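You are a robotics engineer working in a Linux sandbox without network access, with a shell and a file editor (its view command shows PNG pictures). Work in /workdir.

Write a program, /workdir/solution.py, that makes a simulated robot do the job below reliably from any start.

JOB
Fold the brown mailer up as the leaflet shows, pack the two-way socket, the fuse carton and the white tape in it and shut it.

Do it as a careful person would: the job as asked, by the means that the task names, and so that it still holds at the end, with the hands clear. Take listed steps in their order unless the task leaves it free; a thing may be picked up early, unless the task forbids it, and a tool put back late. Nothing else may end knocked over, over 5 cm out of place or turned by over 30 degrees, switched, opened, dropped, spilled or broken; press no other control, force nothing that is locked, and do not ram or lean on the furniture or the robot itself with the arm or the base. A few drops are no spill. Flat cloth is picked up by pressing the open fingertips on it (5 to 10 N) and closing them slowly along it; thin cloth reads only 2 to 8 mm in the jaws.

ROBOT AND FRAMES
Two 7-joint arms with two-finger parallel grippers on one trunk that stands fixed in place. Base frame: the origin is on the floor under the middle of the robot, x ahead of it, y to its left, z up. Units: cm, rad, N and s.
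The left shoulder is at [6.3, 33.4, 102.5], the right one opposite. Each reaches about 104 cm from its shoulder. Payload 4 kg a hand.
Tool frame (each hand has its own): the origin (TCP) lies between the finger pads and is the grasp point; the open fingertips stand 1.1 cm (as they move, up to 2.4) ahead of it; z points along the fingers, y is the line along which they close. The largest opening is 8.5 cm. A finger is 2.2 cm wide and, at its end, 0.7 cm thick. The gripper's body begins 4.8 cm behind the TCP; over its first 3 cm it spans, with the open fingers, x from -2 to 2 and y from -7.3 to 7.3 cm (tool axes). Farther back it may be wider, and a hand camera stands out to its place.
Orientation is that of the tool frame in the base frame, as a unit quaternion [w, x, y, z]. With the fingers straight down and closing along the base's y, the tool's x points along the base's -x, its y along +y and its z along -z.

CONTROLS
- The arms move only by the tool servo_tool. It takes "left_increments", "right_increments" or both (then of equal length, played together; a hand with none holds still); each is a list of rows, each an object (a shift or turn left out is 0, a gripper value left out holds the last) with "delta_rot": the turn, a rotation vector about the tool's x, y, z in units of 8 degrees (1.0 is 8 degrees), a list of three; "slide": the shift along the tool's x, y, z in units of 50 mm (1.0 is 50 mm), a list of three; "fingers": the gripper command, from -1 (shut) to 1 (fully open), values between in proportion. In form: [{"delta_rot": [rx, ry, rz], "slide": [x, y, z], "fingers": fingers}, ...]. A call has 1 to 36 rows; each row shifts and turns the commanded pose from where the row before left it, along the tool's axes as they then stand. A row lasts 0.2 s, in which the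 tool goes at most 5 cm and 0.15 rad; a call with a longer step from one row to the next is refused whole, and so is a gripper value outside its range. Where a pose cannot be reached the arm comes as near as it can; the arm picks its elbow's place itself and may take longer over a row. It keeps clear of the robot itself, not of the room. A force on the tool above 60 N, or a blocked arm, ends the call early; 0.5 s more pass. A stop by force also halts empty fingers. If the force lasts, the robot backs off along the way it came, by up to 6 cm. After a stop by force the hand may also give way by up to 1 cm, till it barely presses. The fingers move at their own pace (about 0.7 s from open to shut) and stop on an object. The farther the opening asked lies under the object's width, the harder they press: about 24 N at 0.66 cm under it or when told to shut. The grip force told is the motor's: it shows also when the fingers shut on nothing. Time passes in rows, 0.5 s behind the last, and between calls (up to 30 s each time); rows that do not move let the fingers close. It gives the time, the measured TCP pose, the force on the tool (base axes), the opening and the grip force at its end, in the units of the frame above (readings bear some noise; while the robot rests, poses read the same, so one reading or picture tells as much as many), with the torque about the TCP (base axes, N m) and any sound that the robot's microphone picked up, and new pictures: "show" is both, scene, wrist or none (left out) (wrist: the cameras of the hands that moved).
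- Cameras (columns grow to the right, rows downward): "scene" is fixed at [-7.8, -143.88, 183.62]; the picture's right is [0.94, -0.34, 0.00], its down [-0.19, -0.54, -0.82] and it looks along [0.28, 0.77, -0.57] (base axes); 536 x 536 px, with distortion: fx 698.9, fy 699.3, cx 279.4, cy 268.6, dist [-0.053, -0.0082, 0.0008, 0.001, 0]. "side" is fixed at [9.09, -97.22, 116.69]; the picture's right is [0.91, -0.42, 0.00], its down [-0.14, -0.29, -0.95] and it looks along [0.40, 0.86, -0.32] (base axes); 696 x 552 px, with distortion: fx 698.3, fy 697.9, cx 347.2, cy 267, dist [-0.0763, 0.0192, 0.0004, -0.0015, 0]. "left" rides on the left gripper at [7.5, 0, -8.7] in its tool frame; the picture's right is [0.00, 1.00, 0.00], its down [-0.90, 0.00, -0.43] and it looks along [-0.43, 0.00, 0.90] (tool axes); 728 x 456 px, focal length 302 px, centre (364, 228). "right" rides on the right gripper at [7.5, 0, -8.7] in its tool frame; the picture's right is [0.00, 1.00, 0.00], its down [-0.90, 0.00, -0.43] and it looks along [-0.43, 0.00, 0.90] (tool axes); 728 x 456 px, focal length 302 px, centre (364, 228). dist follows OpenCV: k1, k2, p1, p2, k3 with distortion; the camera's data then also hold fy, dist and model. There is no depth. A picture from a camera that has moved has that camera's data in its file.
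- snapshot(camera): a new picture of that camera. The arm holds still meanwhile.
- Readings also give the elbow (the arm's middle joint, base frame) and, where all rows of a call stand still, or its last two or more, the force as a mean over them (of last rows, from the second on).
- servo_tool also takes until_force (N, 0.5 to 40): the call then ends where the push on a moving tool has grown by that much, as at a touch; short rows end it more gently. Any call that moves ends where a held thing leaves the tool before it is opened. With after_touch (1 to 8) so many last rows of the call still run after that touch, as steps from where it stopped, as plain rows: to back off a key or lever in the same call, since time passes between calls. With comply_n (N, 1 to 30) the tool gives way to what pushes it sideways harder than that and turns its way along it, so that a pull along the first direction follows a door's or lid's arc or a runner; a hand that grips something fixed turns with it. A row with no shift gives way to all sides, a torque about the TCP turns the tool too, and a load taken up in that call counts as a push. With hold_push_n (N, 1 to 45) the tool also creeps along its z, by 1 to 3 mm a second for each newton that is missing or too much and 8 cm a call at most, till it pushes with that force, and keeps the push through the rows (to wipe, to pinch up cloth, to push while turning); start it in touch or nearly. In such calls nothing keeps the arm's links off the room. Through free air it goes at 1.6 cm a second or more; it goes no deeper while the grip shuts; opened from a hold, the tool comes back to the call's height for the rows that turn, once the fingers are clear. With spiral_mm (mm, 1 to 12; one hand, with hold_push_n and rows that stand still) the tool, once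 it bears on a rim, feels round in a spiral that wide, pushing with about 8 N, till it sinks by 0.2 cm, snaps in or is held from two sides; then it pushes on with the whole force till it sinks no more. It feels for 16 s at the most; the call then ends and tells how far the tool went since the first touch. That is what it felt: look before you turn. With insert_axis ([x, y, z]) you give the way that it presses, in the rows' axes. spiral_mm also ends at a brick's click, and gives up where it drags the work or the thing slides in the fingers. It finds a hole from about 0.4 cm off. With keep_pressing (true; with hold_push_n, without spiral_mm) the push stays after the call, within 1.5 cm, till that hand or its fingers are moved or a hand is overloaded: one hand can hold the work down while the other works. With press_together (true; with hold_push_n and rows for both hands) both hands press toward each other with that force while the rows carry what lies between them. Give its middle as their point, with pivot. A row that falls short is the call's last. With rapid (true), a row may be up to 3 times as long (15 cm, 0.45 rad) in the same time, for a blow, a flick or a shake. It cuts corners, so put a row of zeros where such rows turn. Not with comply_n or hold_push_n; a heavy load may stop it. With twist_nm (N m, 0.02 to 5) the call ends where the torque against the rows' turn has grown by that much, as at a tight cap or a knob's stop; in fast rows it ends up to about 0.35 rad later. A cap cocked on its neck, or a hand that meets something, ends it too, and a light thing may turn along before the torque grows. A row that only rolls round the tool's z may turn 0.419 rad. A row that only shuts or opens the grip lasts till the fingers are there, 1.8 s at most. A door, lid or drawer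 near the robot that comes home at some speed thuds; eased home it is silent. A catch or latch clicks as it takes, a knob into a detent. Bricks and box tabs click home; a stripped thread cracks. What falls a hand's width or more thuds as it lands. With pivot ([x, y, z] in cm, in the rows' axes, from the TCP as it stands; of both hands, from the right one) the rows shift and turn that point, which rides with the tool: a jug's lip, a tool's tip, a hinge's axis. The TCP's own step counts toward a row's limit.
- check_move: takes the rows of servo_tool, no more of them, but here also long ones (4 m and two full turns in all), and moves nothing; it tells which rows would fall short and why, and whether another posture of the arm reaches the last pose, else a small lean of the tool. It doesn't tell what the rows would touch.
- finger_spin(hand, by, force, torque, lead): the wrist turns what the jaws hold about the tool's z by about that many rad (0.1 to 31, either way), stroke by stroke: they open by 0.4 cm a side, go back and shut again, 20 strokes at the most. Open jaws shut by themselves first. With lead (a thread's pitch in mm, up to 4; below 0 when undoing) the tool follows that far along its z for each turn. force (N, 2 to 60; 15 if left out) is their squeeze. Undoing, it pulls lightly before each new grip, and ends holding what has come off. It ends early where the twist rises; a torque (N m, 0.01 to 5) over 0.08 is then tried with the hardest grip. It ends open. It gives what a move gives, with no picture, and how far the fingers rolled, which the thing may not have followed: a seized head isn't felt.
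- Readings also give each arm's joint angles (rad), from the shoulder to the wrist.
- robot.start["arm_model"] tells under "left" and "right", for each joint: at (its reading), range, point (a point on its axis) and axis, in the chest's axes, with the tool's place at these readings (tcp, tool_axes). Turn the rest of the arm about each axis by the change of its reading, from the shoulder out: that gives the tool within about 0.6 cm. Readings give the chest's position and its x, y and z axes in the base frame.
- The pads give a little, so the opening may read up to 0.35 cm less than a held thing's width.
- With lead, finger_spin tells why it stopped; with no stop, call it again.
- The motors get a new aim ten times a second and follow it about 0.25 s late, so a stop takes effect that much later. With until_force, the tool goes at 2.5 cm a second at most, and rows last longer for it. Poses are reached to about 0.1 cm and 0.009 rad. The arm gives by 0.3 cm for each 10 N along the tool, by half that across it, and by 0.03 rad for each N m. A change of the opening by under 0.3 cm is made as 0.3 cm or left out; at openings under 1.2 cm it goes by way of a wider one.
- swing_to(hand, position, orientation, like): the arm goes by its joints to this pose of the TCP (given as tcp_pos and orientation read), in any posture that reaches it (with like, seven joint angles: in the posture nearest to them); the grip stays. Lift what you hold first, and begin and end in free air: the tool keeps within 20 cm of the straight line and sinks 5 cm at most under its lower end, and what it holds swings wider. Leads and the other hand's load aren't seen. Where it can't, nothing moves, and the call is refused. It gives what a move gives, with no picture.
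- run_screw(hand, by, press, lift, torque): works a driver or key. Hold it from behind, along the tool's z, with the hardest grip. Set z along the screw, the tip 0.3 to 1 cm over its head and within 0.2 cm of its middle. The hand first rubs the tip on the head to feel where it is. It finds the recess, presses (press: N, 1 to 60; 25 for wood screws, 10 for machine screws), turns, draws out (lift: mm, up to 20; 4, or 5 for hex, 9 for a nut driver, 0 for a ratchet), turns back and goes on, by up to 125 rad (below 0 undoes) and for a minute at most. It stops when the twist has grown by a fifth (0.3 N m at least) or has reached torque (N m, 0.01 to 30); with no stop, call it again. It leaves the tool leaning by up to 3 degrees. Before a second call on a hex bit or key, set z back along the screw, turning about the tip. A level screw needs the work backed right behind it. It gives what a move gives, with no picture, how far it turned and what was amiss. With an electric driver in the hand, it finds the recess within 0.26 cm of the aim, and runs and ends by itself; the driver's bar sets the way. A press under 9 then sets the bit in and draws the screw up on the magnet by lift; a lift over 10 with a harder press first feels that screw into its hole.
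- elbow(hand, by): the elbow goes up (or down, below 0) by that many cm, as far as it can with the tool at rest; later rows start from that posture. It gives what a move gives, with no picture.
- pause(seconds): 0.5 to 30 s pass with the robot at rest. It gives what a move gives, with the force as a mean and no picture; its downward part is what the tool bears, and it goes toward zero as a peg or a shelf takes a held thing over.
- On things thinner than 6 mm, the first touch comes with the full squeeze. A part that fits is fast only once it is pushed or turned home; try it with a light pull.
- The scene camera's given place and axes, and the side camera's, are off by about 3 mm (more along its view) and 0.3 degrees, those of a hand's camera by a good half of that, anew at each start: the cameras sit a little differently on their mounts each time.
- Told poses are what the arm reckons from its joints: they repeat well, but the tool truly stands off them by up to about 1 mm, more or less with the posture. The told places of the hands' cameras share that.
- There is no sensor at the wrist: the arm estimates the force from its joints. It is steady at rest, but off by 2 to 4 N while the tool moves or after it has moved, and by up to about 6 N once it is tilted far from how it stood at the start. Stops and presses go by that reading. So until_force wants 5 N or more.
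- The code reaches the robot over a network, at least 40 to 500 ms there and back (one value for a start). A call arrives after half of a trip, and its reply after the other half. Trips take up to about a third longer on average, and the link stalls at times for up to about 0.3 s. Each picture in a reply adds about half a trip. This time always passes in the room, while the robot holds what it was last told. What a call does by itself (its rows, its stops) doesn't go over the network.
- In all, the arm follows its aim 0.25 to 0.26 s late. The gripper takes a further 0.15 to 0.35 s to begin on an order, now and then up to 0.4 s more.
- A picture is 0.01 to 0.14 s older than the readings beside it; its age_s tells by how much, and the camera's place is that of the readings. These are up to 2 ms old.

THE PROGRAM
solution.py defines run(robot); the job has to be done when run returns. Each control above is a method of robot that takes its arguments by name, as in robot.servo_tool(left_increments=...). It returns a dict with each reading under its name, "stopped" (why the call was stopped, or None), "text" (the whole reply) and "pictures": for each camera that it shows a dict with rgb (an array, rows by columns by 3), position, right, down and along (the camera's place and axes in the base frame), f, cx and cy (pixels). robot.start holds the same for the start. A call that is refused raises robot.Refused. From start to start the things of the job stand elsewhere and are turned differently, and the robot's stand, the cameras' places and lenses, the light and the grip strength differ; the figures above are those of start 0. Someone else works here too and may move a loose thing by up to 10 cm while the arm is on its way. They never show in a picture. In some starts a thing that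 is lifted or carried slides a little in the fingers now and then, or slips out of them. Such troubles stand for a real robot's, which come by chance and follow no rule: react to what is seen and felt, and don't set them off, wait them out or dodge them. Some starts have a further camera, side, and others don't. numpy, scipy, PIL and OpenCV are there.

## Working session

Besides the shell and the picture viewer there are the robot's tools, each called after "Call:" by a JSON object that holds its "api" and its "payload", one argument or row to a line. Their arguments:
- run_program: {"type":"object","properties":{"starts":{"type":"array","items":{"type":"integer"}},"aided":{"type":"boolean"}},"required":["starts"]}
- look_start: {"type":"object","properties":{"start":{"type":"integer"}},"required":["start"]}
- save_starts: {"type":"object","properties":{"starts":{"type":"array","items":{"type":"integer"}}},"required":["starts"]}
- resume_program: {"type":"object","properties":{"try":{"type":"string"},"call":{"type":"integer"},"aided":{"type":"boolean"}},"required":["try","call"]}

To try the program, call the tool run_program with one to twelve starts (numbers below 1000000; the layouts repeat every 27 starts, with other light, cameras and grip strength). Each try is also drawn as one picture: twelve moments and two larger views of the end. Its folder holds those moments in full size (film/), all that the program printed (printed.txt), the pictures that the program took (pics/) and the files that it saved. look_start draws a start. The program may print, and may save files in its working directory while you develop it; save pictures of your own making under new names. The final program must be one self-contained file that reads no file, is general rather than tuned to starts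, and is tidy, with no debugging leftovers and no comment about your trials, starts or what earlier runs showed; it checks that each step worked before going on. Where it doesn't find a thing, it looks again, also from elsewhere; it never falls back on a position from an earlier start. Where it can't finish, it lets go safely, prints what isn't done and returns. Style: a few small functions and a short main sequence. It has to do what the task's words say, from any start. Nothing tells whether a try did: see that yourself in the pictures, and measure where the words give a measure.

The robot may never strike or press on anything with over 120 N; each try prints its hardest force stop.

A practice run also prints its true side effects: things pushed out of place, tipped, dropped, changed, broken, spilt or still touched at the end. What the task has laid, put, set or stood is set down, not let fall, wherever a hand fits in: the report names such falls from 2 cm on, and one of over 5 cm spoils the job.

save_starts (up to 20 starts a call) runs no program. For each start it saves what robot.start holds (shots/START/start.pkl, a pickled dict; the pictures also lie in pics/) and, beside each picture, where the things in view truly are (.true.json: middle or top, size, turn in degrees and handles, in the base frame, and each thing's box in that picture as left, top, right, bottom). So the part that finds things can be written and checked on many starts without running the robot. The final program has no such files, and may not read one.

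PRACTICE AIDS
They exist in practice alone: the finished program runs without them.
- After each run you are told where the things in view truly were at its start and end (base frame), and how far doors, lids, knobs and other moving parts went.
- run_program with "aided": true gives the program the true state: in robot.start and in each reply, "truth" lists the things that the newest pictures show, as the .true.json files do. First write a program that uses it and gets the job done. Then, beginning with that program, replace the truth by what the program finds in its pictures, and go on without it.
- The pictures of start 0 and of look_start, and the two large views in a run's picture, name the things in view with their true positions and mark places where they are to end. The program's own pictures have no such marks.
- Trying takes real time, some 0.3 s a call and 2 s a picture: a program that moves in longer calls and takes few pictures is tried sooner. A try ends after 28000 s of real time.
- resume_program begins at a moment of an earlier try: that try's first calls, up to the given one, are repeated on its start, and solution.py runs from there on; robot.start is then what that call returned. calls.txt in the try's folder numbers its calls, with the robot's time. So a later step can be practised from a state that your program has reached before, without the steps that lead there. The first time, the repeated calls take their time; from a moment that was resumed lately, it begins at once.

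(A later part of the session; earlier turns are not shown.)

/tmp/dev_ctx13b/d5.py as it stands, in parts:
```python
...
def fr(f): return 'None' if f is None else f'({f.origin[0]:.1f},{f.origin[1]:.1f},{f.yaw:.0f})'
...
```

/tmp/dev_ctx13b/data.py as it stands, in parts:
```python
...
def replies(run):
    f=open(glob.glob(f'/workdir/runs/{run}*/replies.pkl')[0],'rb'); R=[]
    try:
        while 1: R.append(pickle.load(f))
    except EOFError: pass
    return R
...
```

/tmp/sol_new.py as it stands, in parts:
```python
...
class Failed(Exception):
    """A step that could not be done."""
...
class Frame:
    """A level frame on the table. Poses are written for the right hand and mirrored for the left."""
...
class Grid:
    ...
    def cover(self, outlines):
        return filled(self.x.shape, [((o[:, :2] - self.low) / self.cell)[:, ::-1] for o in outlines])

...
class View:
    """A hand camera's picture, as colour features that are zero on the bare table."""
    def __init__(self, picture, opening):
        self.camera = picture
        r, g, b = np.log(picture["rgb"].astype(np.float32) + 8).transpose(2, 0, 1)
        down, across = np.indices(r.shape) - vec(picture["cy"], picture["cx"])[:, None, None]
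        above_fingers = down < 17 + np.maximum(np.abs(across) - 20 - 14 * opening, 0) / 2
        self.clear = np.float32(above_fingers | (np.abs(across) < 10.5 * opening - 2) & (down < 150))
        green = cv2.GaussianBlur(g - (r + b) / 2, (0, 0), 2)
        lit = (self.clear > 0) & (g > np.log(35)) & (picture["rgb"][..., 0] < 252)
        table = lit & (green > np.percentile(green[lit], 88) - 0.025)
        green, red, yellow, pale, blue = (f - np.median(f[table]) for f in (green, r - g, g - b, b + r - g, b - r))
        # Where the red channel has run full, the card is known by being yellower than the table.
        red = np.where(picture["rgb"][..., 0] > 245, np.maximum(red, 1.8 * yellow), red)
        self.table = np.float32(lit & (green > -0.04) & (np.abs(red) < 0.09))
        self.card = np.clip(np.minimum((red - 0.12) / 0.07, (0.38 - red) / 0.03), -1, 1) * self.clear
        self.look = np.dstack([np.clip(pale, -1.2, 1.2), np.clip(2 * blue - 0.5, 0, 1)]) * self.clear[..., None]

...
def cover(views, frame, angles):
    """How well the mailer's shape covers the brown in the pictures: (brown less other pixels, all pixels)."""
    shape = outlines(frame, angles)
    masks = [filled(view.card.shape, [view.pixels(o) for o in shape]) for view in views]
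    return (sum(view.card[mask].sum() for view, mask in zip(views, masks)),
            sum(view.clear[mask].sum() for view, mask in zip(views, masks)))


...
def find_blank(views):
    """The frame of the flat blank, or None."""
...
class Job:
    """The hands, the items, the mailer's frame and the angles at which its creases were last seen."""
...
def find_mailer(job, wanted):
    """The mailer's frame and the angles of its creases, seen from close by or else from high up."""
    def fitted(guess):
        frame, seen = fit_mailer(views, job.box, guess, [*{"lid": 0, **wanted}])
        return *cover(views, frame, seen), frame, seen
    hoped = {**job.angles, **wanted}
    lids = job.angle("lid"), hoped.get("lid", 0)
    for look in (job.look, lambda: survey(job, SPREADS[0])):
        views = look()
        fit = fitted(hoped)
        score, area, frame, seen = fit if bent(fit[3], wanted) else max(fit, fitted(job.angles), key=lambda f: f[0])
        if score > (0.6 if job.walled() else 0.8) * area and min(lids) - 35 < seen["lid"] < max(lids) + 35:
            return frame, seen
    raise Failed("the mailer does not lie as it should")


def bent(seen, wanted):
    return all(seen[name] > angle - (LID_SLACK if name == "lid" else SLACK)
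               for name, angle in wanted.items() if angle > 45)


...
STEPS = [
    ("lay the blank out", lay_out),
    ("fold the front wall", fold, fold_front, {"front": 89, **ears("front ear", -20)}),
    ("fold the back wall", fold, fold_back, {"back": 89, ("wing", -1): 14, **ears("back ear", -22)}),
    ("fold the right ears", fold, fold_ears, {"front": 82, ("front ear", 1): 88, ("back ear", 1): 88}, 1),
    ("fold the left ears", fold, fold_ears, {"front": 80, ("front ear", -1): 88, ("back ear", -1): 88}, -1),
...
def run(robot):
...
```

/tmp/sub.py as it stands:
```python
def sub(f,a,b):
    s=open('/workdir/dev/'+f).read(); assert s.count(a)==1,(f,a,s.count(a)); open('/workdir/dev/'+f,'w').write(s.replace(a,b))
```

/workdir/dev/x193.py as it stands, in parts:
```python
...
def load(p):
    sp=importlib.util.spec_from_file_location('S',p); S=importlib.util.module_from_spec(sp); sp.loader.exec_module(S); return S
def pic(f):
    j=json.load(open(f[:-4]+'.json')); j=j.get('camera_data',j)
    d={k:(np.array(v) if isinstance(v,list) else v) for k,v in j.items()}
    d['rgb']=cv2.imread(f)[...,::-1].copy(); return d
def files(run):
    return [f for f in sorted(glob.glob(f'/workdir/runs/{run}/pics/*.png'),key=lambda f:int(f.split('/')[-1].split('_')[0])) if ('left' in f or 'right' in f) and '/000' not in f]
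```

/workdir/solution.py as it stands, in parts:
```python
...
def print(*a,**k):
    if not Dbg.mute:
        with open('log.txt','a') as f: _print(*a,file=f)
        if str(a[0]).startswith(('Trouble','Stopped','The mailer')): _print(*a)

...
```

View /tmp/v.png

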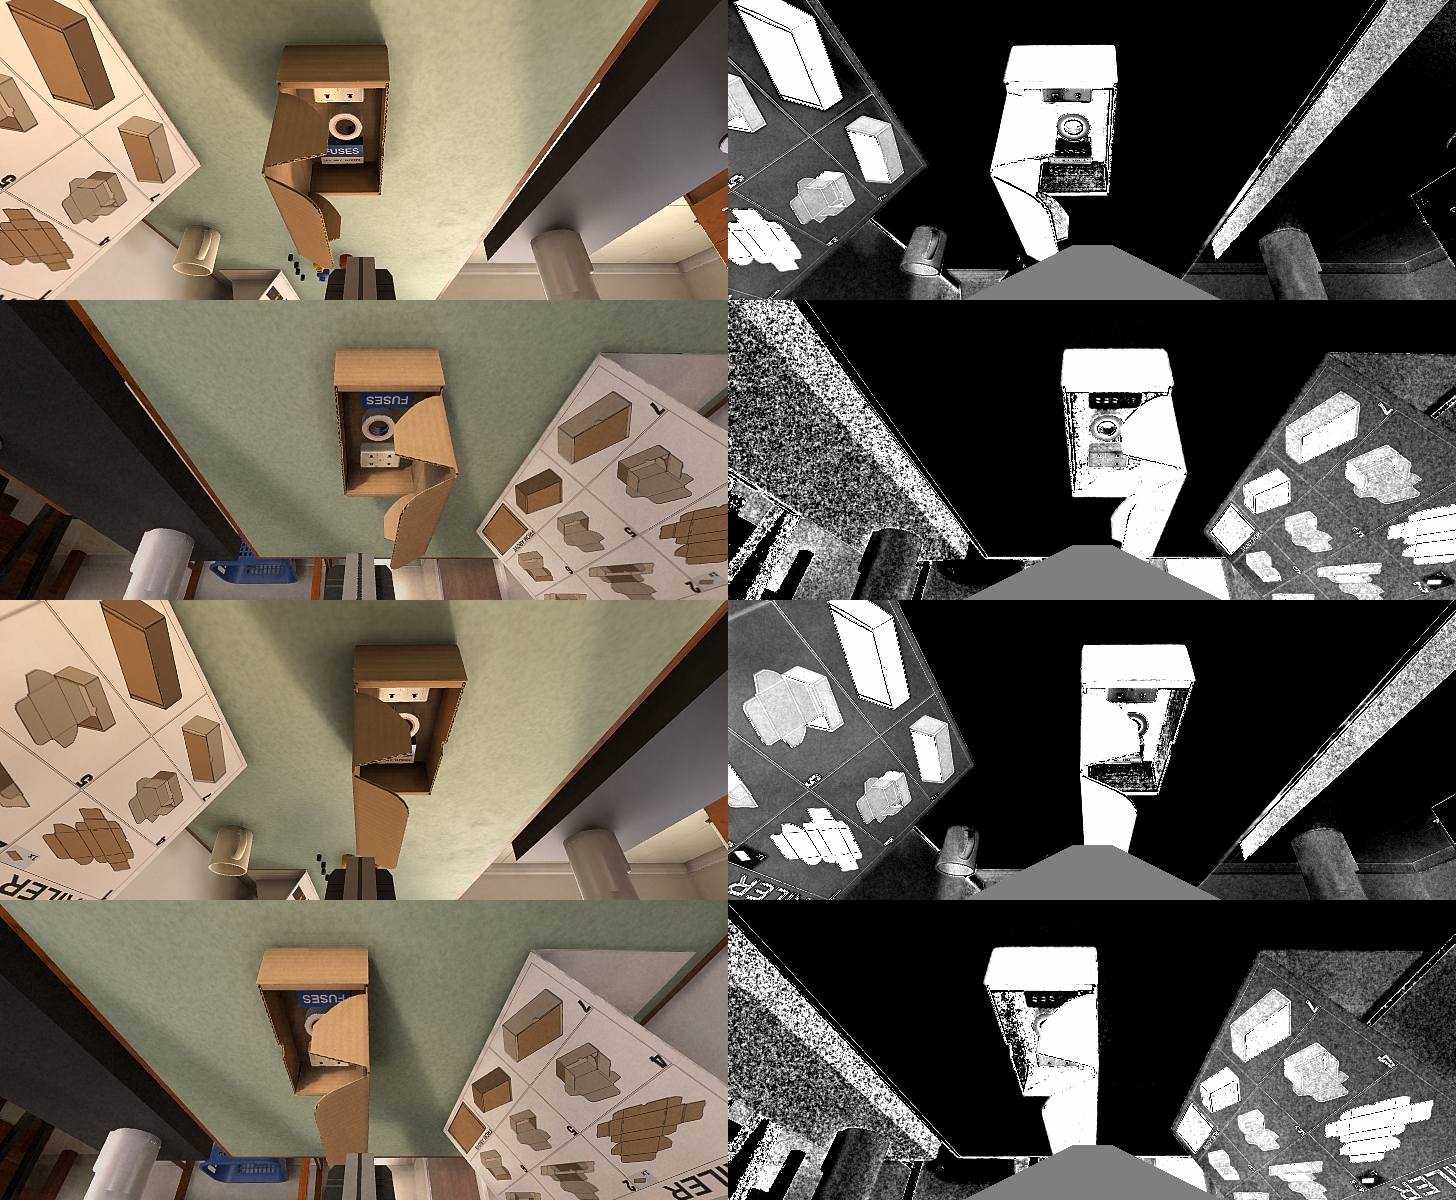

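```bash
cd /workdir; cat dev/lookreg.py; echo ----; cat dev/looks.py; ls runs/*/replies.pkl | wc -l; ls runs/*/replies.pkl | cut -d/ -f2 | tr '\n' ' '
```

```text
"""regression of the fold check: real looks must pass, the look of the step before must not"""
import sys; sys.path.insert(0,'/workdir')
import pickle,numpy as np,cv2,glob,re,os,time
cv2.setNumThreads(1)
import solution as S
from solution import *
FOLDS=[s for s in STEPS if s[1] is fold]
def short(n): return n if isinstance(n,str) else 'rl'[n[1]<0]+''.join(w[0] for w in n[0].split())
def collect():
    if os.path.exists('/tmp/looks11c.pkl'): return pickle.load(open('/tmp/looks11c.pkl','rb'))
    out=[]
    for run in sorted(glob.glob('/workdir/runs/079_*')):
        f=open(run+'/replies.pkl','rb'); L=[]
        while True:
            try: L.append(pickle.load(f))
            except EOFError: break
        row=[]
        for m in re.finditer(r'#(\d+) LOOK (\w+) (.*?) \d\.\d\d fit .*? box +e\((.*?)\)',open(run+'/log.txt').read()):
            n=int(m[1]); M=None; A={}
            if not all(L[i].get('pictures') for i in (n-4,n-3)): continue
            for r in L[:n+1]:
                for t in r.get('truth',[]):
                    if t['name']=='brown mailer': M=(*t['centre'][:2],72,t['yaw'])
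                    if 'now' in t: A[t['name'][13:]]=t['now']
            row.append(({w.split(':')[0] for w in m[3].split()},[c for i in (n-7,n-6,n-4,n-3) for c in (L[i].get('pictures') or {}).values()],M,A))
        out.append((run.split('/')[-1],row))
    pickle.dump(out,open('/tmp/looks11c.pkl','wb')); return out
class J:
    walled=Job.walled; angle=Job.angle
def check(P,M,angles,wanted,rng):
    j=J(); j.box=Frame(M[0]+rng.normal(0,.15),M[1]+rng.normal(0,.15),72,M[3]+rng.normal(0,.4)); j.angles=angles; V=[View(p,0) for p in P]; j.look=lambda:V
    S.survey=lambda *a:V
    try: fr,seen=find_mailer(j,wanted)
    except Failed: return None,None,{}
    return bent(seen,wanted),np.hypot(*(fr.origin[:2]-M[:2])),seen
def one(item):
    run,row=item; rng=np.random.default_rng(1); res=[]; angles={}; i=0; prev=None
    for name,_,_,wanted,*_ in FOLDS:
        keys={short(k) for k in {'lid':0,**wanted}}
        while i<len(row) and not (row[i][0]==keys and (name!='shut the lid' or row[i][3]['lid']>80)): prev=row[i]; i+=1
        if i==len(row): break
        ok,e,seen=check(row[i][1],row[i][2],angles,wanted,rng)
        res.append((run,name,'true',ok,e,{short(k):round(seen[k]) for k in {'lid':0,**wanted} if k in seen}))
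        if prev is not None and any(a>45 for a in wanted.values()) and name!='square the walls up':
            ok,e,seen=check(prev[1],prev[2],angles,wanted,rng)
            res.append((run,name,'undone',ok,e,{short(k):round(seen[k]) for k in {'lid':0,**wanted} if k in seen}))
        angles={**angles,**wanted}; prev=row[i]; i+=1
    return res
if __name__=='__main__':
    from multiprocessing import Pool
    t=time.time()
    R=sum(Pool(2).map(one,collect(),1),[])
    for r in R:
        if r[3]!=(r[2]=='true'): print('WRONG',r)
    for name,*_ in FOLDS:
        for kind in('true','undone'):
            X=[r for r in R if r[1]==name and r[2]==kind and r[3] is not None]
            if X: print(f'{name:22s}{kind:7s}n={len(X)} e<={max(r[4] for r in X):.2f}',*[f"{k}:{min(r[5][k] for r in X)}..{max(r[5][k] for r in X)}" for k in X[0][5]])
    print(time.time()-t)
----
"""collect looks of runs: list of (run,label,views,truth frame,truth angles)"""
exec(open('/workdir/dev/ev.py').read())
import re
def key(n):
    w=n.split(); s={'left':-1,'right':1}.get(w[0]); n=' '.join(w[1:]) if s else n
    n={'front wall':'front','back wall':'back','tuck flap':'tuck','lid wing':'wing','outer wall':'outer','inner wall':'inner','wall top':'top'}.get(n,n)
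    return (n,s) if s else n
def looks(run):
    R=replies(run); out=[]
    for m in re.finditer(r'#(\d+) LOOK (\w+)',open(glob.glob(f'/workdir/runs/{run}*/printed.txt')[0]).read()):
        n=int(m[1]); A={}; M=None
        for r in R[:n+12]:
            for t in r.get('truth',[]):
                if 'now' in t and t['name'].startswith('brown') and (r['t']<=R[n]['t'] if 't' in r else True): A[key(t['name'][13:])]=t['now']
        for r in R[:n]:
            for t in r.get('truth',[]):
                if t['name']=='brown mailer': M=Frame(*t['centre'][:2],72,t['yaw'])
        V=[View(c,0) for r in R[n-2:n] for k,c in r['pictures'].items()]
        out.append((run,m[2],V,M,A))
    return out
139
018_start1 019_start1 020_start1 021_start1 022_start1 023_start1 024_start1 025_start1 026_start1 027_start1 028_start1 029_start1 030_start1 031_start1 032_start1 033_start1 034_start1 035_start1 036_start1 037_start1 038_start1 039_start1 040_start1 041_start1 042_start1 043_start1 044_start1 045_start1 046_start0 046_start11 046_start13 046_start16 046_start19 046_start22 046_start24 046_start3 046_start7 046_start9 047_start0 047_start13 047_start7 048_start0 048_start4 049_start0 049_start4 050_start0 050_start4 050_start7 054_start0 054_start19 054_start3 054_start7 055_start0 055_start1 055_start14 055_start16 055_start21 056_start21 056_start29 056_start32 056_start33 056_start35 057_start29 058_start21 058_start33 058_start36 058_start37 058_start38 059_start36 060_start36 062_start12 062_start15 062_start17 062_start18 062_start20 062_start36 063_start22 063_start23 063_start24 063_start25 063_start26 063_start31 063_start40 064_start31 066_start31 067_start31 072_start113 073_start11 073_start113 073_start19 073_start2 073_start23 073_start9 074_start10 074_start15 074_start2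 074_start23 076_start104 076_start106 076_start108 076_start111 076_start126 076_start137 077_start106 078_start106 079_start1080 079_start1081 079_start1082 079_start1089 079_start1097 079_start1105 080_start1080 080_start1083 080_start1088 080_start135 082_start171 083_start1083 083_start171 084_start1092 084_start1093 084_start1094 084_start1095 084_start1096 084_start1098 084_start1099 084_start1100 084_start1101 084_start1102 084_start1103 084_start1104 085_start1093 086_start1093 087_start1093 088_start1093 089_start1093 090_start1093 091_start1093 094_start192 094_start193 
```

```bash
cd /workdir; dev/final; cmp solution.py /tmp/sol_new.py && echo same; sed -e "s#glob.glob('/workdir/runs/079_\*')#glob.glob('/workdir/runs/079_*')+glob.glob('/workdir/runs/084_*')+glob.glob('/workdir/runs/094_*')#; s#looks11c#looks14#g" dev/lookreg.py > dev/lookreg2.py
cat >> /tmp/px.py <<'E'
import cv2,numpy as np
im=cv2.imread('/workdir/runs/084_start1092/pics/562_right.png')[...,::-1]
for (y,x) in [(178,345),(175,325),(120,370),(70,330),(130,290),(150,450),(100,200)]:
    p=im[y-3:y+4,x-3:x+4].reshape(-1,3).mean(0); l=np.log(p+8); print(y,x,p.round(),round(l[0]-l[1],2),round(l[1]-l[2],2))
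E
python3 /tmp/px.py; timeout 560 python3 dev/lookreg2.py
```

```text
same
178 345 [65. 39. 19.] 0.44 0.57
175 325 [50. 29. 12.] 0.45 0.6
120 370 [89. 61. 37.] 0.35 0.43
70 330 [99. 70. 39.] 0.31 0.5
130 290 [106.  74.  43.] 0.33 0.48
150 450 [215. 205. 168.] 0.05 0.19
100 200 [168. 160. 122.] 0.05 0.26
```

```bash
cd /workdir; ls -la /tmp/looks14.pkl; free -g | head -2; nproc
```

```text
-rw-r--r-- 1 agent agent 898839205 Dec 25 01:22 /tmp/looks14.pkl
               total        used        free      shared  buff/cache   available
Mem:               3           0           3           0           0           3
2
```

```bash
cd /workdir; rm /tmp/looks14.pkl /tmp/looks11c.pkl 2>/dev/null; df -h /tmp | tail -1; cat > dev/lookreg2.py <<'E'
"""regression of the fold check per run: lookreg2.py SOLUTION RUNGLOB..."""
import sys,importlib.util
import pickle,numpy as np,cv2,glob,re,os,time
cv2.setNumThreads(1)
sp=importlib.util.spec_from_file_location('S',sys.argv[1]); S=importlib.util.module_from_spec(sp); sp.loader.exec_module(S)
globals().update({k:v for k,v in vars(S).items() if not k.startswith('__')})
FOLDS=[(s[0],s[3]) if s[1] is fold else (s[0],{(n,s[2]):90 for n in('outer','top','inner')}) for s in STEPS if s[1] in(fold,make_side)]
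def short(n): return n if isinstance(n,str) else 'rl'[n[1]<0]+''.join(w[0] for w in n[0].split())
def collect(run):
    f=open(run+'/replies.pkl','rb'); L=[]
    while True:
        try:
            r=pickle.load(f); r['pictures']={k:v for k,v in (r.get('pictures') or {}).items() if k in('left','right')}; L.append(r)
        except EOFError: break
    row=[]
    for m in re.finditer(r'#(\d+) LOOK (\w+) (.*?) \d\.\d\d fit .*? box +e\((.*?)\)',open(run+'/log.txt').read()):
        n=int(m[1]); M=None; A={}
        if not all(L[i].get('pictures') for i in (n-4,n-3)): continue
        for r in L[:n+1]:
            for t in r.get('truth',[]):
                if t['name']=='brown mailer': M=(*t['centre'][:2],72,t['yaw'])
                if 'now' in t: A[t['name'][13:]]=t['now']
        row.append(({w.split(':')[0] for w in m[3].split()},[c for i in (n-7,n-6,n-4,n-3) for c in (L[i].get('pictures') or {}).values()],M,A))
    return row
class J:
    walled=Job.walled; angle=Job.angle
def check(P,M,angles,wanted,rng):
    j=J(); j.box=Frame(M[0]+rng.normal(0,.15),M[1]+rng.normal(0,.15),72,M[3]+rng.normal(0,.4)); j.angles=angles; V=[View(p,0) for p in P]; j.look=lambda:V
    def no(*a): raise Failed('x')
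    S.survey=no
    try: fr,seen=find_mailer(j,wanted)
    except Failed: return None,None,{},0
    s,a=cover(V,fr,seen)
    return bent(seen,wanted),np.hypot(*(fr.origin[:2]-M[:2])),seen,s/a
def one(run):
    row=collect(run); run=run.split('/')[-1]; rng=np.random.default_rng(1); res=[]; angles={}; i=0; prev=None
    for name,wanted in FOLDS:
        keys={short(k) for k in {'lid':0,**wanted}}
        while i<len(row) and not (row[i][0]==keys and (name!='shut the lid' or row[i][3]['lid']>80)): prev=row[i]; i+=1
        if i==len(row): break
        ok,e,seen,c=check(row[i][1],row[i][2],angles,wanted,rng)
        res.append((run,name,'true',ok,e,{short(k):round(seen[k]) for k in {'lid':0,**wanted} if k in seen},c))
        if prev is not None and any(a>45 for a in wanted.values()) and name!='square the walls up':
            ok,e,seen,c=check(prev[1],prev[2],angles,wanted,rng)
            res.append((run,name,'undone',ok,e,{short(k):round(seen[k]) for k in {'lid':0,**wanted} if k in seen},c))
        angles={**angles,**wanted}; prev=row[i]; i+=1
    return res
if __name__=='__main__':
    t=time.time()
    R=sum((one(r) for g in sys.argv[2:] for r in sorted(glob.glob('/workdir/runs/'+g))),[])
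    for r in R:
        if r[3]!=(r[2]=='true'): print('WRONG',r)
    for name,*_ in FOLDS:
        for kind in('true','undone'):
            X=[r for r in R if r[1]==name and r[2]==kind and r[3] is not None]
            if X: print(f'{name:22s}{kind:7s}n={len(X)} e<={max(r[4] for r in X):.2f} c>={min(r[6] for r in X):.2f}',*[f"{k}:{min(r[5][k] for r in X)}..{max(r[5][k] for r in X)}" for k in X[0][5]])
    print(time.time()-t)
E
python3 - <<'E'
s=open('/tmp/sol_new.py').read()
a="""        self.card = np.clip(np.minimum((red - 0.12) / 0.07, (0.38 - red) / 0.03), -1, 1) * self.clear
"""
b="""        reddest = np.interp(g, np.log((45, 90)), (0.5, 0.38))
        self.card = np.float32(np.clip(np.minimum((red - 0.12) / 0.07, (reddest - red) / 0.03), -1, 1)) * self.clear
"""
assert a in s
open('/tmp/sol_dark.py','w').write(s.replace(a,b))
E
export OMP_NUM_THREADS=1 OPENBLAS_NUM_THREADS=1
(python3 dev/lookreg2.py /tmp/sol_new.py '079_*' '084_*' '094_*' > /tmp/lr_new.txt 2>&1 &  python3 dev/lookreg2.py /tmp/sol_dark.py '079_*' '084_*' '094_*' > /tmp/lr_dark.txt 2>&1; wait); cat /tmp/lr_new.txt /tmp/lr_dark.txt
```

```text
/dev/vda        252G   17G   65G  21% /
Still running in the background as job /tmp/bash_jobs.1000/016b2ebc5d64 (pid 16868).
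```

```bash
cat /tmp/lr_new.txt; echo; cat /tmp/lr_dark.txt
```

```text
WRONG ('079_start1081', 'fold the right wing', 'undone', True, np.float64(0.24142234599941312), {'lid': 2, 'rw': 149}, np.float32(0.7692658))
WRONG ('079_start1105', 'fold the right wing', 'undone', True, np.float64(0.18866920432481826), {'lid': 2, 'rw': 149}, np.float32(0.81191117))
WRONG ('084_start1092', 'fold the tuck flap', 'true', None, None, {}, 0)
WRONG ('084_start1092', 'fold the right wing', 'true', None, None, {}, 0)
WRONG ('084_start1092', 'fold the right wing', 'undone', True, np.float64(0.5293476183332069), {'lid': 0, 'rw': 88}, np.float32(0.6297748))
WRONG ('084_start1092', 'fold the left wing', 'true', False, np.float64(0.11207786574262867), {'lid': 1, 'lw': 46}, np.float32(0.6050698))
WRONG ('084_start1092', 'fold the left wing', 'undone', True, np.float64(0.44448373447022976), {'lid': 1, 'lw': 88}, np.float32(0.6597189))
WRONG ('084_start1093', 'fold the right wall', 'true', None, None, {}, 0)
WRONG ('084_start1102', 'fold the left ears', 'true', False, np.float64(0.28988817151239016), {'lid': -13, 'front': 83, 'lfe': -25, 'lbe': -26}, np.float32(0.96952397))
WRONG ('084_start1102', 'fold the right wing', 'undone', True, np.float64(0.2895228245068337), {'lid': 2, 'rw': 150}, np.float32(0.76589817))
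WRONG ('094_start192', 'fold the front wall', 'true', False, np.float64(0.05509597036127404), {'lid': 1, 'front': 0, 'rfe': 11, 'lfe': 2}, np.float32(0.9519307))
fold the front wall   true   n=20 e<=0.36 c>=0.93 lid:-1..1 front:0..91 rfe:-27..11 lfe:-29..2
fold the back wall    true   n=20 e<=0.40 c>=0.88 lid:-1..4 back:89..91 lw:9..14 rbe:-24..-18 lbe:-27..-18
fold the back wall    undone n=20 e<=0.34 c>=0.93 lid:-1..1 back:0..0 lw:-3..6 rbe:-4..6 lbe:-5..7
fold the right ears   true   n=20 e<=0.30 c>=0.91 lid:-14..-7 front:75..99 rfe:88..88 rbe:88..88
fold the right ears   undone n=20 e<=0.31 c>=0.88 lid:2..5 front:78..100 rfe:-29..-13 rbe:-23..-18
fold the left ears    true   n=19 e<=0.37 c>=0.91 lid:-14..-7 front:76..99 lfe:-25..88 lbe:-26..88
fold the left ears    undone n=19 e<=0.30 c>=0.91 lid:-14..-7 front:78..100 lfe:-35..-18 lbe:-30..-23
square the walls up   true   n=19 e<=0.35 c>=0.92 lid:-17..-13 front:89..100 lw:-6..1
fold the right wall   true   n=18 e<=0.40 c>=0.89 lid:-17..-12 ro:88..110 rt:90..91 ri:90..100
fold the right wall   undone n=19 e<=0.32 c>=0.90 lid:-16..-13 ro:-13..2 rt:-71..53 ri:-1..368
fold the left wall    true   n=18 e<=0.37 c>=0.87 lid:-14..-10 lo:88..104 lt:90..90 li:90..90
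fold the left wall    undone n=18 e<=0.43 c>=0.90 lid:-17..-12 lo:-11..2 lt:-61..18 li:-7..367
place the box         true   n=18 e<=0.42 c>=0.77 lid:-14..-11
fold the tuck flap    true   n=17 e<=0.39 c>=0.67 lid:0..4 tuck:55..61
fold the tuck flap    undone n=18 e<=0.50 c>=0.68 lid:-14..-10 tuck:-8..1
fold the right wing   true   n=17 e<=0.41 c>=0.69 lid:0..3 rw:80..102
fold the right wing   undone n=18 e<=0.53 c>=0.63 lid:0..4 rw:2..150
fold the left wing    true   n=18 e<=0.38 c>=0.61 lid:0..2 lw:46..115
fold the left wing    undone n=18 e<=0.44 c>=0.66 lid:1..2 lw:-3..88
shut the lid          true   n=18 e<=0.39 c>=0.87 lid:85..90 tuck:90..90
shut the lid          undone n=18 e<=0.41 c>=0.61 lid:0..3 tuck:54..61
823.2165637016296

WRONG ('079_start1081', 'fold the right wing', 'undone', True, np.float64(0.24142234599941312), {'lid': 2, 'rw': 149}, np.float32(0.80664366))
WRONG ('079_start1105', 'fold the right wing', 'undone', True, np.float64(0.18866920432481826), {'lid': 2, 'rw': 149}, np.float32(0.8256582))
WRONG ('084_start1092', 'fold the right wing', 'undone', True, np.float64(0.5293476183332069), {'lid': 0, 'rw': 88}, np.float32(0.7563433))
WRONG ('084_start1092', 'fold the left wing', 'undone', True, np.float64(0.44448373447022976), {'lid': 1, 'lw': 88}, np.float32(0.7859813))
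WRONG ('084_start1093', 'fold the right wall', 'true', None, None, {}, 0)
WRONG ('084_start1102', 'fold the left ears', 'true', False, np.float64(0.28988817151239016), {'lid': -13, 'front': 82, 'lfe': -24, 'lbe': -25}, np.float32(0.96908903))
WRONG ('084_start1102', 'fold the right wing', 'undone', True, np.float64(0.2895228245068337), {'lid': 2, 'rw': 150}, np.float32(0.7823244))
WRONG ('094_start192', 'fold the front wall', 'true', False, np.float64(0.05509597036127404), {'lid': 1, 'front': 0, 'rfe': 11, 'lfe': 2}, np.float32(0.9541573))
fold the front wall   true   n=20 e<=0.36 c>=0.93 lid:-1..1 front:0..91 rfe:-27..11 lfe:-29..2
fold the back wall    true   n=20 e<=0.40 c>=0.91 lid:-1..4 back:89..91 lw:9..14 rbe:-25..-18 lbe:-27..-18
fold the back wall    undone n=20 e<=0.34 c>=0.93 lid:-1..1 back:0..1 lw:-3..4 rbe:-4..6 lbe:-5..5
fold the right ears   true   n=20 e<=0.30 c>=0.94 lid:-14..-7 front:75..84 rfe:88..88 rbe:88..88
fold the right ears   undone n=20 e<=0.31 c>=0.92 lid:2..5 front:77..87 rfe:-26..-14 rbe:-23..-18
fold the left ears    true   n=19 e<=0.37 c>=0.94 lid:-14..-7 front:76..84 lfe:-24..88 lbe:-25..88
fold the left ears    undone n=19 e<=0.30 c>=0.94 lid:-14..-7 front:78..84 lfe:-31..-18 lbe:-30..-24
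square the walls up   true   n=19 e<=0.35 c>=0.94 lid:-17..-13 front:89..93 lw:-6..1
fold the right wall   true   n=18 e<=0.40 c>=0.92 lid:-17..-12 ro:88..99 rt:90..91 ri:90..100
fold the right wall   undone n=19 e<=0.32 c>=0.93 lid:-16..-12 ro:-14..2 rt:-55..53 ri:-1..370
fold the left wall    true   n=18 e<=0.37 c>=0.89 lid:-14..-10 lo:88..104 lt:90..90 li:90..90
fold the left wall    undone n=18 e<=0.43 c>=0.92 lid:-17..-12 lo:-11..2 lt:-49..18 li:-7..367
place the box         true   n=18 e<=0.42 c>=0.90 lid:-14..-11
fold the tuck flap    true   n=18 e<=0.39 c>=0.68 lid:0..4 tuck:57..61
fold the tuck flap    undone n=18 e<=0.50 c>=0.78 lid:-14..-10 tuck:-8..1
fold the right wing   true   n=18 e<=0.41 c>=0.74 lid:0..3 rw:80..102
fold the right wing   undone n=18 e<=0.53 c>=0.71 lid:0..4 rw:2..150
fold the left wing    true   n=18 e<=0.38 c>=0.75 lid:0..2 lw:75..115
fold the left wing    undone n=18 e<=0.44 c>=0.75 lid:1..2 lw:-3..88
shut the lid          true   n=18 e<=0.39 c>=0.88 lid:85..90 tuck:90..90
shut the lid          undone n=18 e<=0.41 c>=0.76 lid:0..3 tuck:55..61
821.0085575580597
```

```bash
cd /workdir; ls -lt dev/*.py | head -12; cat dev/xa.py; cat dev/x193.py | head -30
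```

```text
-rw-r--r-- 1 agent agent  3363 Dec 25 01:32 dev/lookreg2.py
-rw-r--r-- 1 agent agent  1230 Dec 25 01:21 dev/fp.py
-rw-r--r-- 1 agent agent  8608 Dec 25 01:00 dev/p3_see.py
-rw-r--r-- 1 agent agent   592 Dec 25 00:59 dev/x193.py
-rw-r--r-- 1 agent agent 13709 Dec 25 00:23 dev/p4_fold.py
-rw-r--r-- 1 agent agent   181 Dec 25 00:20 dev/xx.py
-rw-r--r-- 1 agent agent  1595 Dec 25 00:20 dev/p7_main.py
-rw-r--r-- 1 agent agent   291 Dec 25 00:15 dev/xa.py
-rw-r--r-- 1 agent agent  1017 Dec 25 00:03 dev/xtab.py
-rw-r--r-- 1 agent agent  1309 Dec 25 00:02 dev/tabs.py
-rw-r--r-- 1 agent agent  1307 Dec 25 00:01 dev/side.py
-rw-r--r-- 1 agent agent  6836 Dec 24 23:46 dev/p3b_job.py
def experiment(job,side,pressing):
    tabstate(job,side,'pressed')
    job.go(-side,pressing(9.7,8.2),pressing(9.35,8.2))
    for z in (6.5,6.1,5.7,5.4,5.1,4.8,4.5,4.2):
        job.go(-side,pressing(9.35,z), step=0.12); tabstate(job,side,f'deep {z:.2f}')
        if job.arms.clicks: break
import sys,glob,json,cv2,numpy as np,importlib.util
def load(p):
    sp=importlib.util.spec_from_file_location('S',p); S=importlib.util.module_from_spec(sp); sp.loader.exec_module(S); return S
def pic(f):
    j=json.load(open(f[:-4]+'.json')); j=j.get('camera_data',j)
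    d={k:(np.array(v) if isinstance(v,list) else v) for k,v in j.items()}
    d['rgb']=cv2.imread(f)[...,::-1].copy(); return d
def files(run):
    return [f for f in sorted(glob.glob(f'/workdir/runs/{run}/pics/*.png'),key=lambda f:int(f.split('/')[-1].split('_')[0])) if ('left' in f or 'right' in f) and '/000' not in f]
```

```bash
cd /workdir; cat > dev/xdark.py <<'E'
exec(open('/workdir/dev/x193.py').read())
cv2.setNumThreads(1)
A,B=load('/tmp/sol_new.py'),load('/tmp/sol_dark.py')
def one(run):
    P=[pic(f) for f in files(run)[:4]]; out=[]
    for S in (A,B):
        V=[S.View(p,0) for p in P]; fr=S.find_blank(V)
        if fr is None: out.append(None); continue
        s,a=S.cover(V,fr,{}); out.append(np.r_[fr.origin[:2],fr.yaw,s/a])
    return run,out
if __name__=='__main__':
    from multiprocessing import Pool
    runs=[d.split('/')[-1] for g in sys.argv[1:] for d in sorted(glob.glob('/workdir/runs/'+g))]
    R=Pool(2).map(one,runs,1)
    for run,(a,b) in R:
        if a is None or b is None or np.abs(a-b)[:3].max()>0.1 or b[3]<0.85: print(run,a,b)
    print(len(R),min(b[3] for _,(a,b) in R if b is not None), np.mean([b[3]-a[3] for _,(a,b) in R if a is not None]))
E
OMP_NUM_THREADS=1 timeout 570 python3 dev/xdark.py '092_*' '093_*' '081_*' '075_*' '070_*'
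```

```text
60 0.9093960523605347 0.00012486974398295085
```

```bash
cd /workdir; python3 - <<'E'
exec(open('/tmp/sub.py').read())
sub('p3_see.py',"""        self.card = np.clip(np.minimum((red - 0.12) / 0.07, (0.38 - red) / 0.03), -1, 1) * self.clear
""","""        # Card in deep shade is lit by other card, which makes it redder.
        reddest = np.float32(np.interp(g, np.log((45, 90)), (0.5, 0.38)))
        self.card = np.clip(np.minimum((red - 0.12) / 0.07, (reddest - red) / 0.03), -1, 1) * self.clear
""")
sub('p3b_job.py',"(0.6 if job.walled() else 0.8)","(0.55 if job.walled() else 0.8)")
E
dev/final; python3 dev/unused.py; awk 'length>120' solution.py; wc -l solution.py; diff solution.py /tmp/sol_new.py; cp solution.py /tmp/solution_095.py; rm -rf /tmp/dev_ctx14; cp -r dev /tmp/dev_ctx14; cat dev/p0_head.py dev/p1_motion.py dev/p2_model.py
```

```text
[(30, 'move'), (29, 'shut_lid'), (28, 'pick'), (24, 'prise_up'), (24, 'lay_out'), (22, 'fold_back'), (21, 'make_panels'), (20, 'raise_back')]
1431 solution.py
374,376c374
<         # Card in deep shade is lit by other card, which makes it redder.
<         reddest = np.float32(np.interp(g, np.log((45, 90)), (0.5, 0.38)))
<         self.card = np.clip(np.minimum((red - 0.12) / 0.07, (reddest - red) / 0.03), -1, 1) * self.clear
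---
>         self.card = np.clip(np.minimum((red - 0.12) / 0.07, (0.38 - red) / 0.03), -1, 1) * self.clear
619c617
<         if score > (0.55 if job.walled() else 0.8) * area and min(lids) - 35 < seen["lid"] < max(lids) + 35:
---
>         if score > (0.6 if job.walled() else 0.8) * area and min(lids) - 35 < seen["lid"] < max(lids) + 35:
"""Folds the mailer, packs the socket, the fuse carton and the tape in it and shuts it."""
import re
from contextlib import contextmanager, suppress

import cv2
import numpy as np
from scipy.spatial.transform import Rotation as Rot

HANDS = {1: "right", -1: "left"}
FINGERS_DOWN = np.diag([1.0, -1.0, -1.0])
TABLE, FREE_AIR = 72.0, 80.5


class Failed(Exception):
    """A step that could not be done."""


def vec(*values):
    return np.array(values, float)


def sin(degrees):
    return np.sin(np.radians(degrees))


def cos(degrees):
    return np.cos(np.radians(degrees))


def wrap(degrees, period=360.0):
    return (degrees + period / 2) % period - period / 2


def turn2(degrees):
    return np.array([[cos(degrees), -sin(degrees)], [sin(degrees), cos(degrees)]])


def turn3(axis, degrees):
    return Rot.from_rotvec(np.radians(degrees) * np.asarray(axis, float)).as_matrix()


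# ---------------------------------------------------------------- hand poses
# A pose is [x, y, z, lean x, lean y, heading, opening]: the point between the
# fingertips, how far the hand leans from upright (degrees), the side that its
# camera is on (degrees) and the opening.

def pose(x, y, z, lean=(0, 0), heading=90, opening=0):
    return vec(x, y, z, *lean, heading, opening)


def shifted(p, dx=0, dy=0, dz=0, opening=None):
    return vec(p[0] + dx, p[1] + dy, p[2] + dz, *p[3:6], p[6] if opening is None else opening)


def tip_ahead(opening):
    """How far the fingertips stand ahead of the TCP."""
    return 2.4 - 5.7 * (cos(6) - np.sqrt(1 - (max(opening, 0) / 11.4 - sin(6)) ** 2))


def axes_of(p):
    return turn3((-p[4], p[3], 0), 1) @ turn3((0, 0, 1), p[5]) @ FINGERS_DOWN


def tool_of(p):
    axes = axes_of(p)
    return p[:3] - axes[:, 2] * tip_ahead(p[6]), axes


def pose_of(tip, axes, heading_near, opening):
    back = -axes[:, 2]
    lean = back[:2] / max(np.hypot(*back[:2]), 1e-9) * np.degrees(np.arccos(min(back[2], 1.0)))
    x = turn3((-lean[1], lean[0], 0), -1) @ axes[:, 0]
    heading = heading_near + wrap(np.degrees(np.arctan2(x[1], x[0])) - heading_near)
    return vec(*tip, *lean, heading, opening)


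def read_tool(reply, side):
    w, x, y, z = reply[HANDS[side] + "_orientation"]
    return vec(*reply[HANDS[side] + "_tcp_pos"]), Rot.from_quat([x, y, z, w]).as_matrix()


class Frame:
    """A level frame on the table. Poses are written for the right hand and mirrored for the left."""

    def __init__(self, x, y, z, yaw):
        self.origin, self.yaw = vec(x, y, z), yaw

    def points(self, local):
        return np.asarray(local, float) @ turn3((0, 0, 1), self.yaw).T + self.origin

    def local(self, points):
        return (np.asarray(points, float) - self.origin) @ turn3((0, 0, 1), self.yaw)

    def place(self, side, p):
        heading = p[5] if side > 0 else 180 - p[5]
        lean = turn2(self.yaw) @ (side * p[3], p[4])
        return vec(*self.points((side * p[0], p[1], p[2])), *lean, heading + self.yaw, p[6])

    def unplace(self, side, p):
        (u, v, z), lean, heading = self.local(p[:3]), turn2(-self.yaw) @ p[3:5], p[5] - self.yaw
        return vec(side * u, v, z, side * lean[0], lean[1], heading if side > 0 else 180 - heading, p[6])


class Kinematics:
    """One arm's joints, to choose postures and to know what it reaches."""

    def __init__(self, start, side):
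        model, chest = start["arm_model"][HANDS[side]], vec(*start["chest position"])
        self.at, self.limits = vec(*model["at"]), np.array(model["range"])
        self.points, self.axes = np.array(model["point"]) + chest, np.array(model["axis"])
        self.tcp, self.tool = vec(*model["tcp"]) + chest, read_tool(start, side)[1]

    def forward(self, q):
        turn, shift, points, axes = np.eye(3), np.zeros(3), [], []
        steps = Rot.from_rotvec(self.axes * (q - self.at)[:, None]).as_matrix()
        for point, axis, step in zip(self.points, self.axes, steps):
            points.append(turn @ point + shift)
            axes.append(turn @ axis)
            shift, turn = shift + turn @ (point - step @ point), turn @ step
        return turn @ self.tcp + shift, turn @ self.tool, np.array(points), np.array(axes)

    def solve(self, p):
        """Joint angles with the elbow up for a pose, or None if it is out of reach."""
        tcp, tool = tool_of(p)
        bearing = np.arctan2(*(tcp - self.points[0])[1::-1])
        rest = vec(-bearing, 0.6, 0, 1.5, 0, 1.1, 0)
        q = rest + vec(0, 0, 0, 0, 0, 0, np.clip(np.radians(p[5]) - bearing, -3, 3) * self.roll_sign())
        for i in range(60):
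            at, axes_now, points, axes = self.forward(q)
            error = np.r_[(tcp - at) / 30, Rot.from_matrix(tool @ axes_now.T).as_rotvec()]
            jacobian = np.vstack([np.cross(axes, at - points).T / 30, axes.T])
            inverse = jacobian.T @ np.linalg.inv(jacobian @ jacobian.T + 1e-3 * np.eye(6))
            step = inverse @ error
            if i < 45:
                step += (np.eye(7) - inverse @ jacobian) @ ((rest - q) * vec(0, 0.3, 0.3, 0, 0.1, 0.15, 0))
            q = np.clip(q + step * min(1, 0.4 / max(np.abs(step).max(), 1e-9)), *self.limits.T)
        return q if np.linalg.norm(error) < 0.01 else None

    def roll_sign(self):
        return -np.sign(self.axes[6] @ self.tool[:, 2])


class Arms:
    """Moves the hands through lists of poses and keeps track of what they were told."""

    def __init__(self, robot):
        self.robot, self.reply, self.clicks = robot, robot.start, 0
        self.kinematics = {side: Kinematics(robot.start, side) for side in HANDS}
        self.told = {side: pose(0, 0, 0, heading=0, opening=8.5) for side in HANDS}
        for side in HANDS:
            self.told[side] = self.measured(side)

    def note(self, reply):
        self.reply = reply
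        self.clicks += str(reply.get("heard")).count("click")

    def reading(self, side, name):
        return np.array(self.reply[f"{HANDS[side]}_{name}"])

    def measured(self, side, turn=0):
        """A hand's pose, its heading within half a turn of the told one plus the given turn."""
        tcp, axes = read_tool(self.reply, side)
        heading, opening = self.told[side][5:]
        return pose_of(tcp + axes[:, 2] * tip_ahead(opening), axes, heading + turn, opening)

    def lag(self, side):
        """How far the hand is from where it was told to be."""
        return (self.measured(side) - self.told[side])[:3]

    def from_shoulder(self, side, point):
        """The distance and the bearing of a point."""
        x, y = vec(*point[:2]) - self.kinematics[side].points[1][:2]
        return np.hypot(x, y), np.degrees(np.arctan2(y, x))

    def swing(self, side, p):
        """Goes by the joints to a pose in free air, in a posture with the elbow up."""
        p = shifted(p, opening=self.told[side][6])
        like = self.kinematics[side].solve(p)
        if like is None:
            raise Failed("a pose is out of reach")
        tcp, axes = tool_of(p)
        self.reply = self.robot.swing_to(hand=HANDS[side], position=tcp.tolist(), like=like.tolist(),
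                                         orientation=np.roll(Rot.from_matrix(axes).as_quat(), 1).tolist())
        self.told[side] = p

    def settle(self):
        """Brings the elbows, which wander in the course of the work, back up and apart."""
        for side in HANDS:
            with suppress(Failed, self.robot.Refused):
                self.swing(side, self.told[side])

    def unflip(self, side):
        """Brings a wrist that has gone over to its mirrored posture back: straightened, it turns in place."""
        if self.reading(side, "joint angles")[5] > 0:
            return
        start = self.told[side]
        for _ in range(3):
            straighter = self.reading(side, "joint angles") * vec(1, 1, 1, 1, 1, 0.4, 1)
            axes = self.kinematics[side].forward(straighter)[1]
            self.go(side, pose_of((50, start[1], start[2] + 8), axes, *start[5:]))
        self.swing(side, self.told[side])
        self.go(side, start)

    def steps(self, ways, step):
        """Cuts the ways, which have equally many poses, into steps that one row can make."""
        now = {side: self.told[side] for side in ways}
        for leg in zip(*ways.values()):
            goal = dict(zip(ways, leg))
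            count = 1
            for side in ways:
                change = goal[side] - now[side]
                angle = np.hypot(*change[3:5]) + abs(change[5])
                length = np.linalg.norm(change[:3]) + 0.04 * np.hypot(*change[3:5]) + 0.2 * abs(change[6])
                count = max(count, int(np.ceil(max(length / step, angle / 8, abs(change[6]) / 2) - 1e-6)))
            for i in range(1, count + 1):
                yield {side: now[side] + (goal[side] - now[side]) * i / count for side in ways}
            now = goal

    def move(self, ways, step=4.0, carrying=False, **options):
        """Runs {side: poses}. False if a wanted touch or the loss of what is carried ended it early."""
        steps = list(self.steps(ways, step))
        for first in range(0, len(steps), 36):
            rows, before = {HANDS[side] + "_increments": [] for side in ways}, dict(self.told)
            for poses in steps[first:first + 36]:
                for side, p in poses.items():
                    rows[HANDS[side] + "_increments"].append(row(self.told[side], p))
                    self.told[side] = p
            self.note(self.robot.servo_tool(**rows, **options))
            stop = self.reply["stopped"]
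            if not stop and "out of reach" not in self.reply["text"]:
                for side in ways:
                    if self.told[side][2] > FREE_AIR:
                        self.told[side][:3] += 0.4 * self.lag(side)
                continue
            wanted = self.told
            self.told = {side: self.measured(side, (before[side][5] - wanted[side][5]) / 2) for side in HANDS}
            slipped = re.search(r"row (\d+) \((\w+).*left the tool", stop or "")
            if slipped and slipped[2] not in [HANDS[side] for side in ways]:
                raise Failed("the mailer slid away under the hand that held it down")
            if slipped and not carrying:
                rest = [{**wanted, **poses} for poses in steps[first + int(slipped[1]):] or steps[-1:]]
                return self.move({side: [poses[side] for poses in rest] for side in HANDS}, step, **options)
            if slipped:
                print("Trouble: an item slipped out of the fingers")
            if slipped or "as much as was asked" in str(stop):
                return False
            raise Failed(stop or "a pose is out of reach")
        return True

    def go(self, side, *poses, **options):
        return self.move({side: poses}, **options)


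def row(old, new):
    (tcp, axes), (next_tcp, next_axes) = tool_of(old), tool_of(new)
    return {"slide": (axes.T @ (next_tcp - tcp) / 5).tolist(),
            "delta_rot": (Rot.from_matrix(axes.T @ next_axes).as_rotvec(degrees=True) / 8).tolist(),
            "fingers": float(np.clip(new[6] / 4.25 - 1, -1, 1))}



# ---------------------------------------------------------------- the blank
# Its frame has u to the right and v toward the lid, from the middle of the base.

CARD = 0.3
WALL_V, SIDE_U, EAR_U, WING_U = 5.65, 9.83, 9.48, 8.7
LID_V, TUCK_V, HEIGHT = 11.97, 22.93, 6.31
LID, HINGE_Z = TUCK_V - LID_V, HEIGHT + CARD / 2


def mirrored(half):
    return half + [(-u, v) for u, v in half[::-1]]


def make_panels():
    """name: (parent, a point on its crease, the way out from the crease, outline when flat)"""
    notch = [(1.1 * sin(a), -11.95 + 1.1 * cos(a)) for a in (15, 50, 90)]
    panels = {
        "base": (None, None, None, mirrored([(SIDE_U, -WALL_V), (SIDE_U, WALL_V)])),
        "front": ("base", (0, -WALL_V), (0, -1), mirrored(notch + [(9.55, -11.95), (9.55, -WALL_V)])),
        "back": ("base", (0, WALL_V), (0, 1), mirrored([(9.55, WALL_V), (9.55, LID_V)])),
        "lid": ("back", (0, LID_V), (0, 1), mirrored([(8.8, LID_V), (8.8, TUCK_V)])),
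        "tuck": ("lid", (0, TUCK_V), (0, 1), mirrored([(8.3, TUCK_V), (8.3, 26.7), (7.7, 28.1), (6.3, 28.7)]))}
    ear = [(EAR_U, 5.95), (14.75, 5.95), (14.75, 10.2), (12.3, 11.6), (EAR_U, 11.7)]
    inner = [(16.81, 5.4), (22.95, 5.1), (22.95, 3.9), (23.2, 3.7), (23.2, 2.2), (22.95, 2.0)]
    for s in HANDS:
        for name, parent, crease, outline in [
                ("front ear", "front", EAR_U, [(u, -v) for u, v in ear]),
                ("back ear", "back", EAR_U, ear),
                ("wing", "lid", WING_U, [(8.7, 12.25), (11, 13), (13, 15.2), (14.2, 17), (14.2, 20.45), (8.7, 22.4)]),
                ("outer", "base", SIDE_U, [(SIDE_U, -5.8), (16.14, -5.8), (16.14, 5.8), (SIDE_U, 5.8)]),
                ("top", ("outer", s), 16.14, [(16.14, -5.8), (16.81, -5.8), (16.81, 5.8), (16.14, 5.8)]),
                ("inner", ("top", s), 16.81, inner + [(u, -v) for u, v in inner[::-1]])]:
            panels[name, s] = (parent, (s * crease, 0), (s, 0), [(s * u, v) for u, v in outline])
    return panels


PANELS = make_panels()


def folded(name, angles, points=None, z=CARD / 2):
    """Where points of a panel (by default its outline) are, with the creases at these angles."""
    points = np.asarray(PANELS[name][3] if points is None else points, float)
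    points = np.concatenate([points[..., :2], np.full(points.shape[:-1] + (1,), z)], -1)
    while name != "base":
        parent, crease, (du, dv), _ = PANELS[name]
        pivot = vec(*crease, CARD / 2)
        points = (points - pivot) @ turn3((dv, -du, 0), angles.get(name, 0)).T + pivot
        name = parent
    return points
```

```bash
cd /workdir; python3 - <<'E'
exec(open('/tmp/sub.py').read())
sub('p3_see.py',"# Card in deep shade is lit by other card, which makes it redder.","# Card in deep shade looks redder.")
E
dev/final; awk 'length>120' solution.py; grep -c Dbg solution.py; grep -n "print(" solution.py; cp solution.py /tmp/solution_095.py; rm -rf /tmp/dev_ctx14; cp -r dev /tmp/dev_ctx14
```

```text
0
244:                print("Trouble: an item slipped out of the fingers")
604:        print("Trouble:", trouble)
647:        print("Trouble: a fold is not as it should be")
1429:            print(f"Stopped: {trouble}. Not done: {', '.join(name for name, *_ in STEPS[done:])}.")
1431:    print("The mailer is folded, packed and shut.")
```

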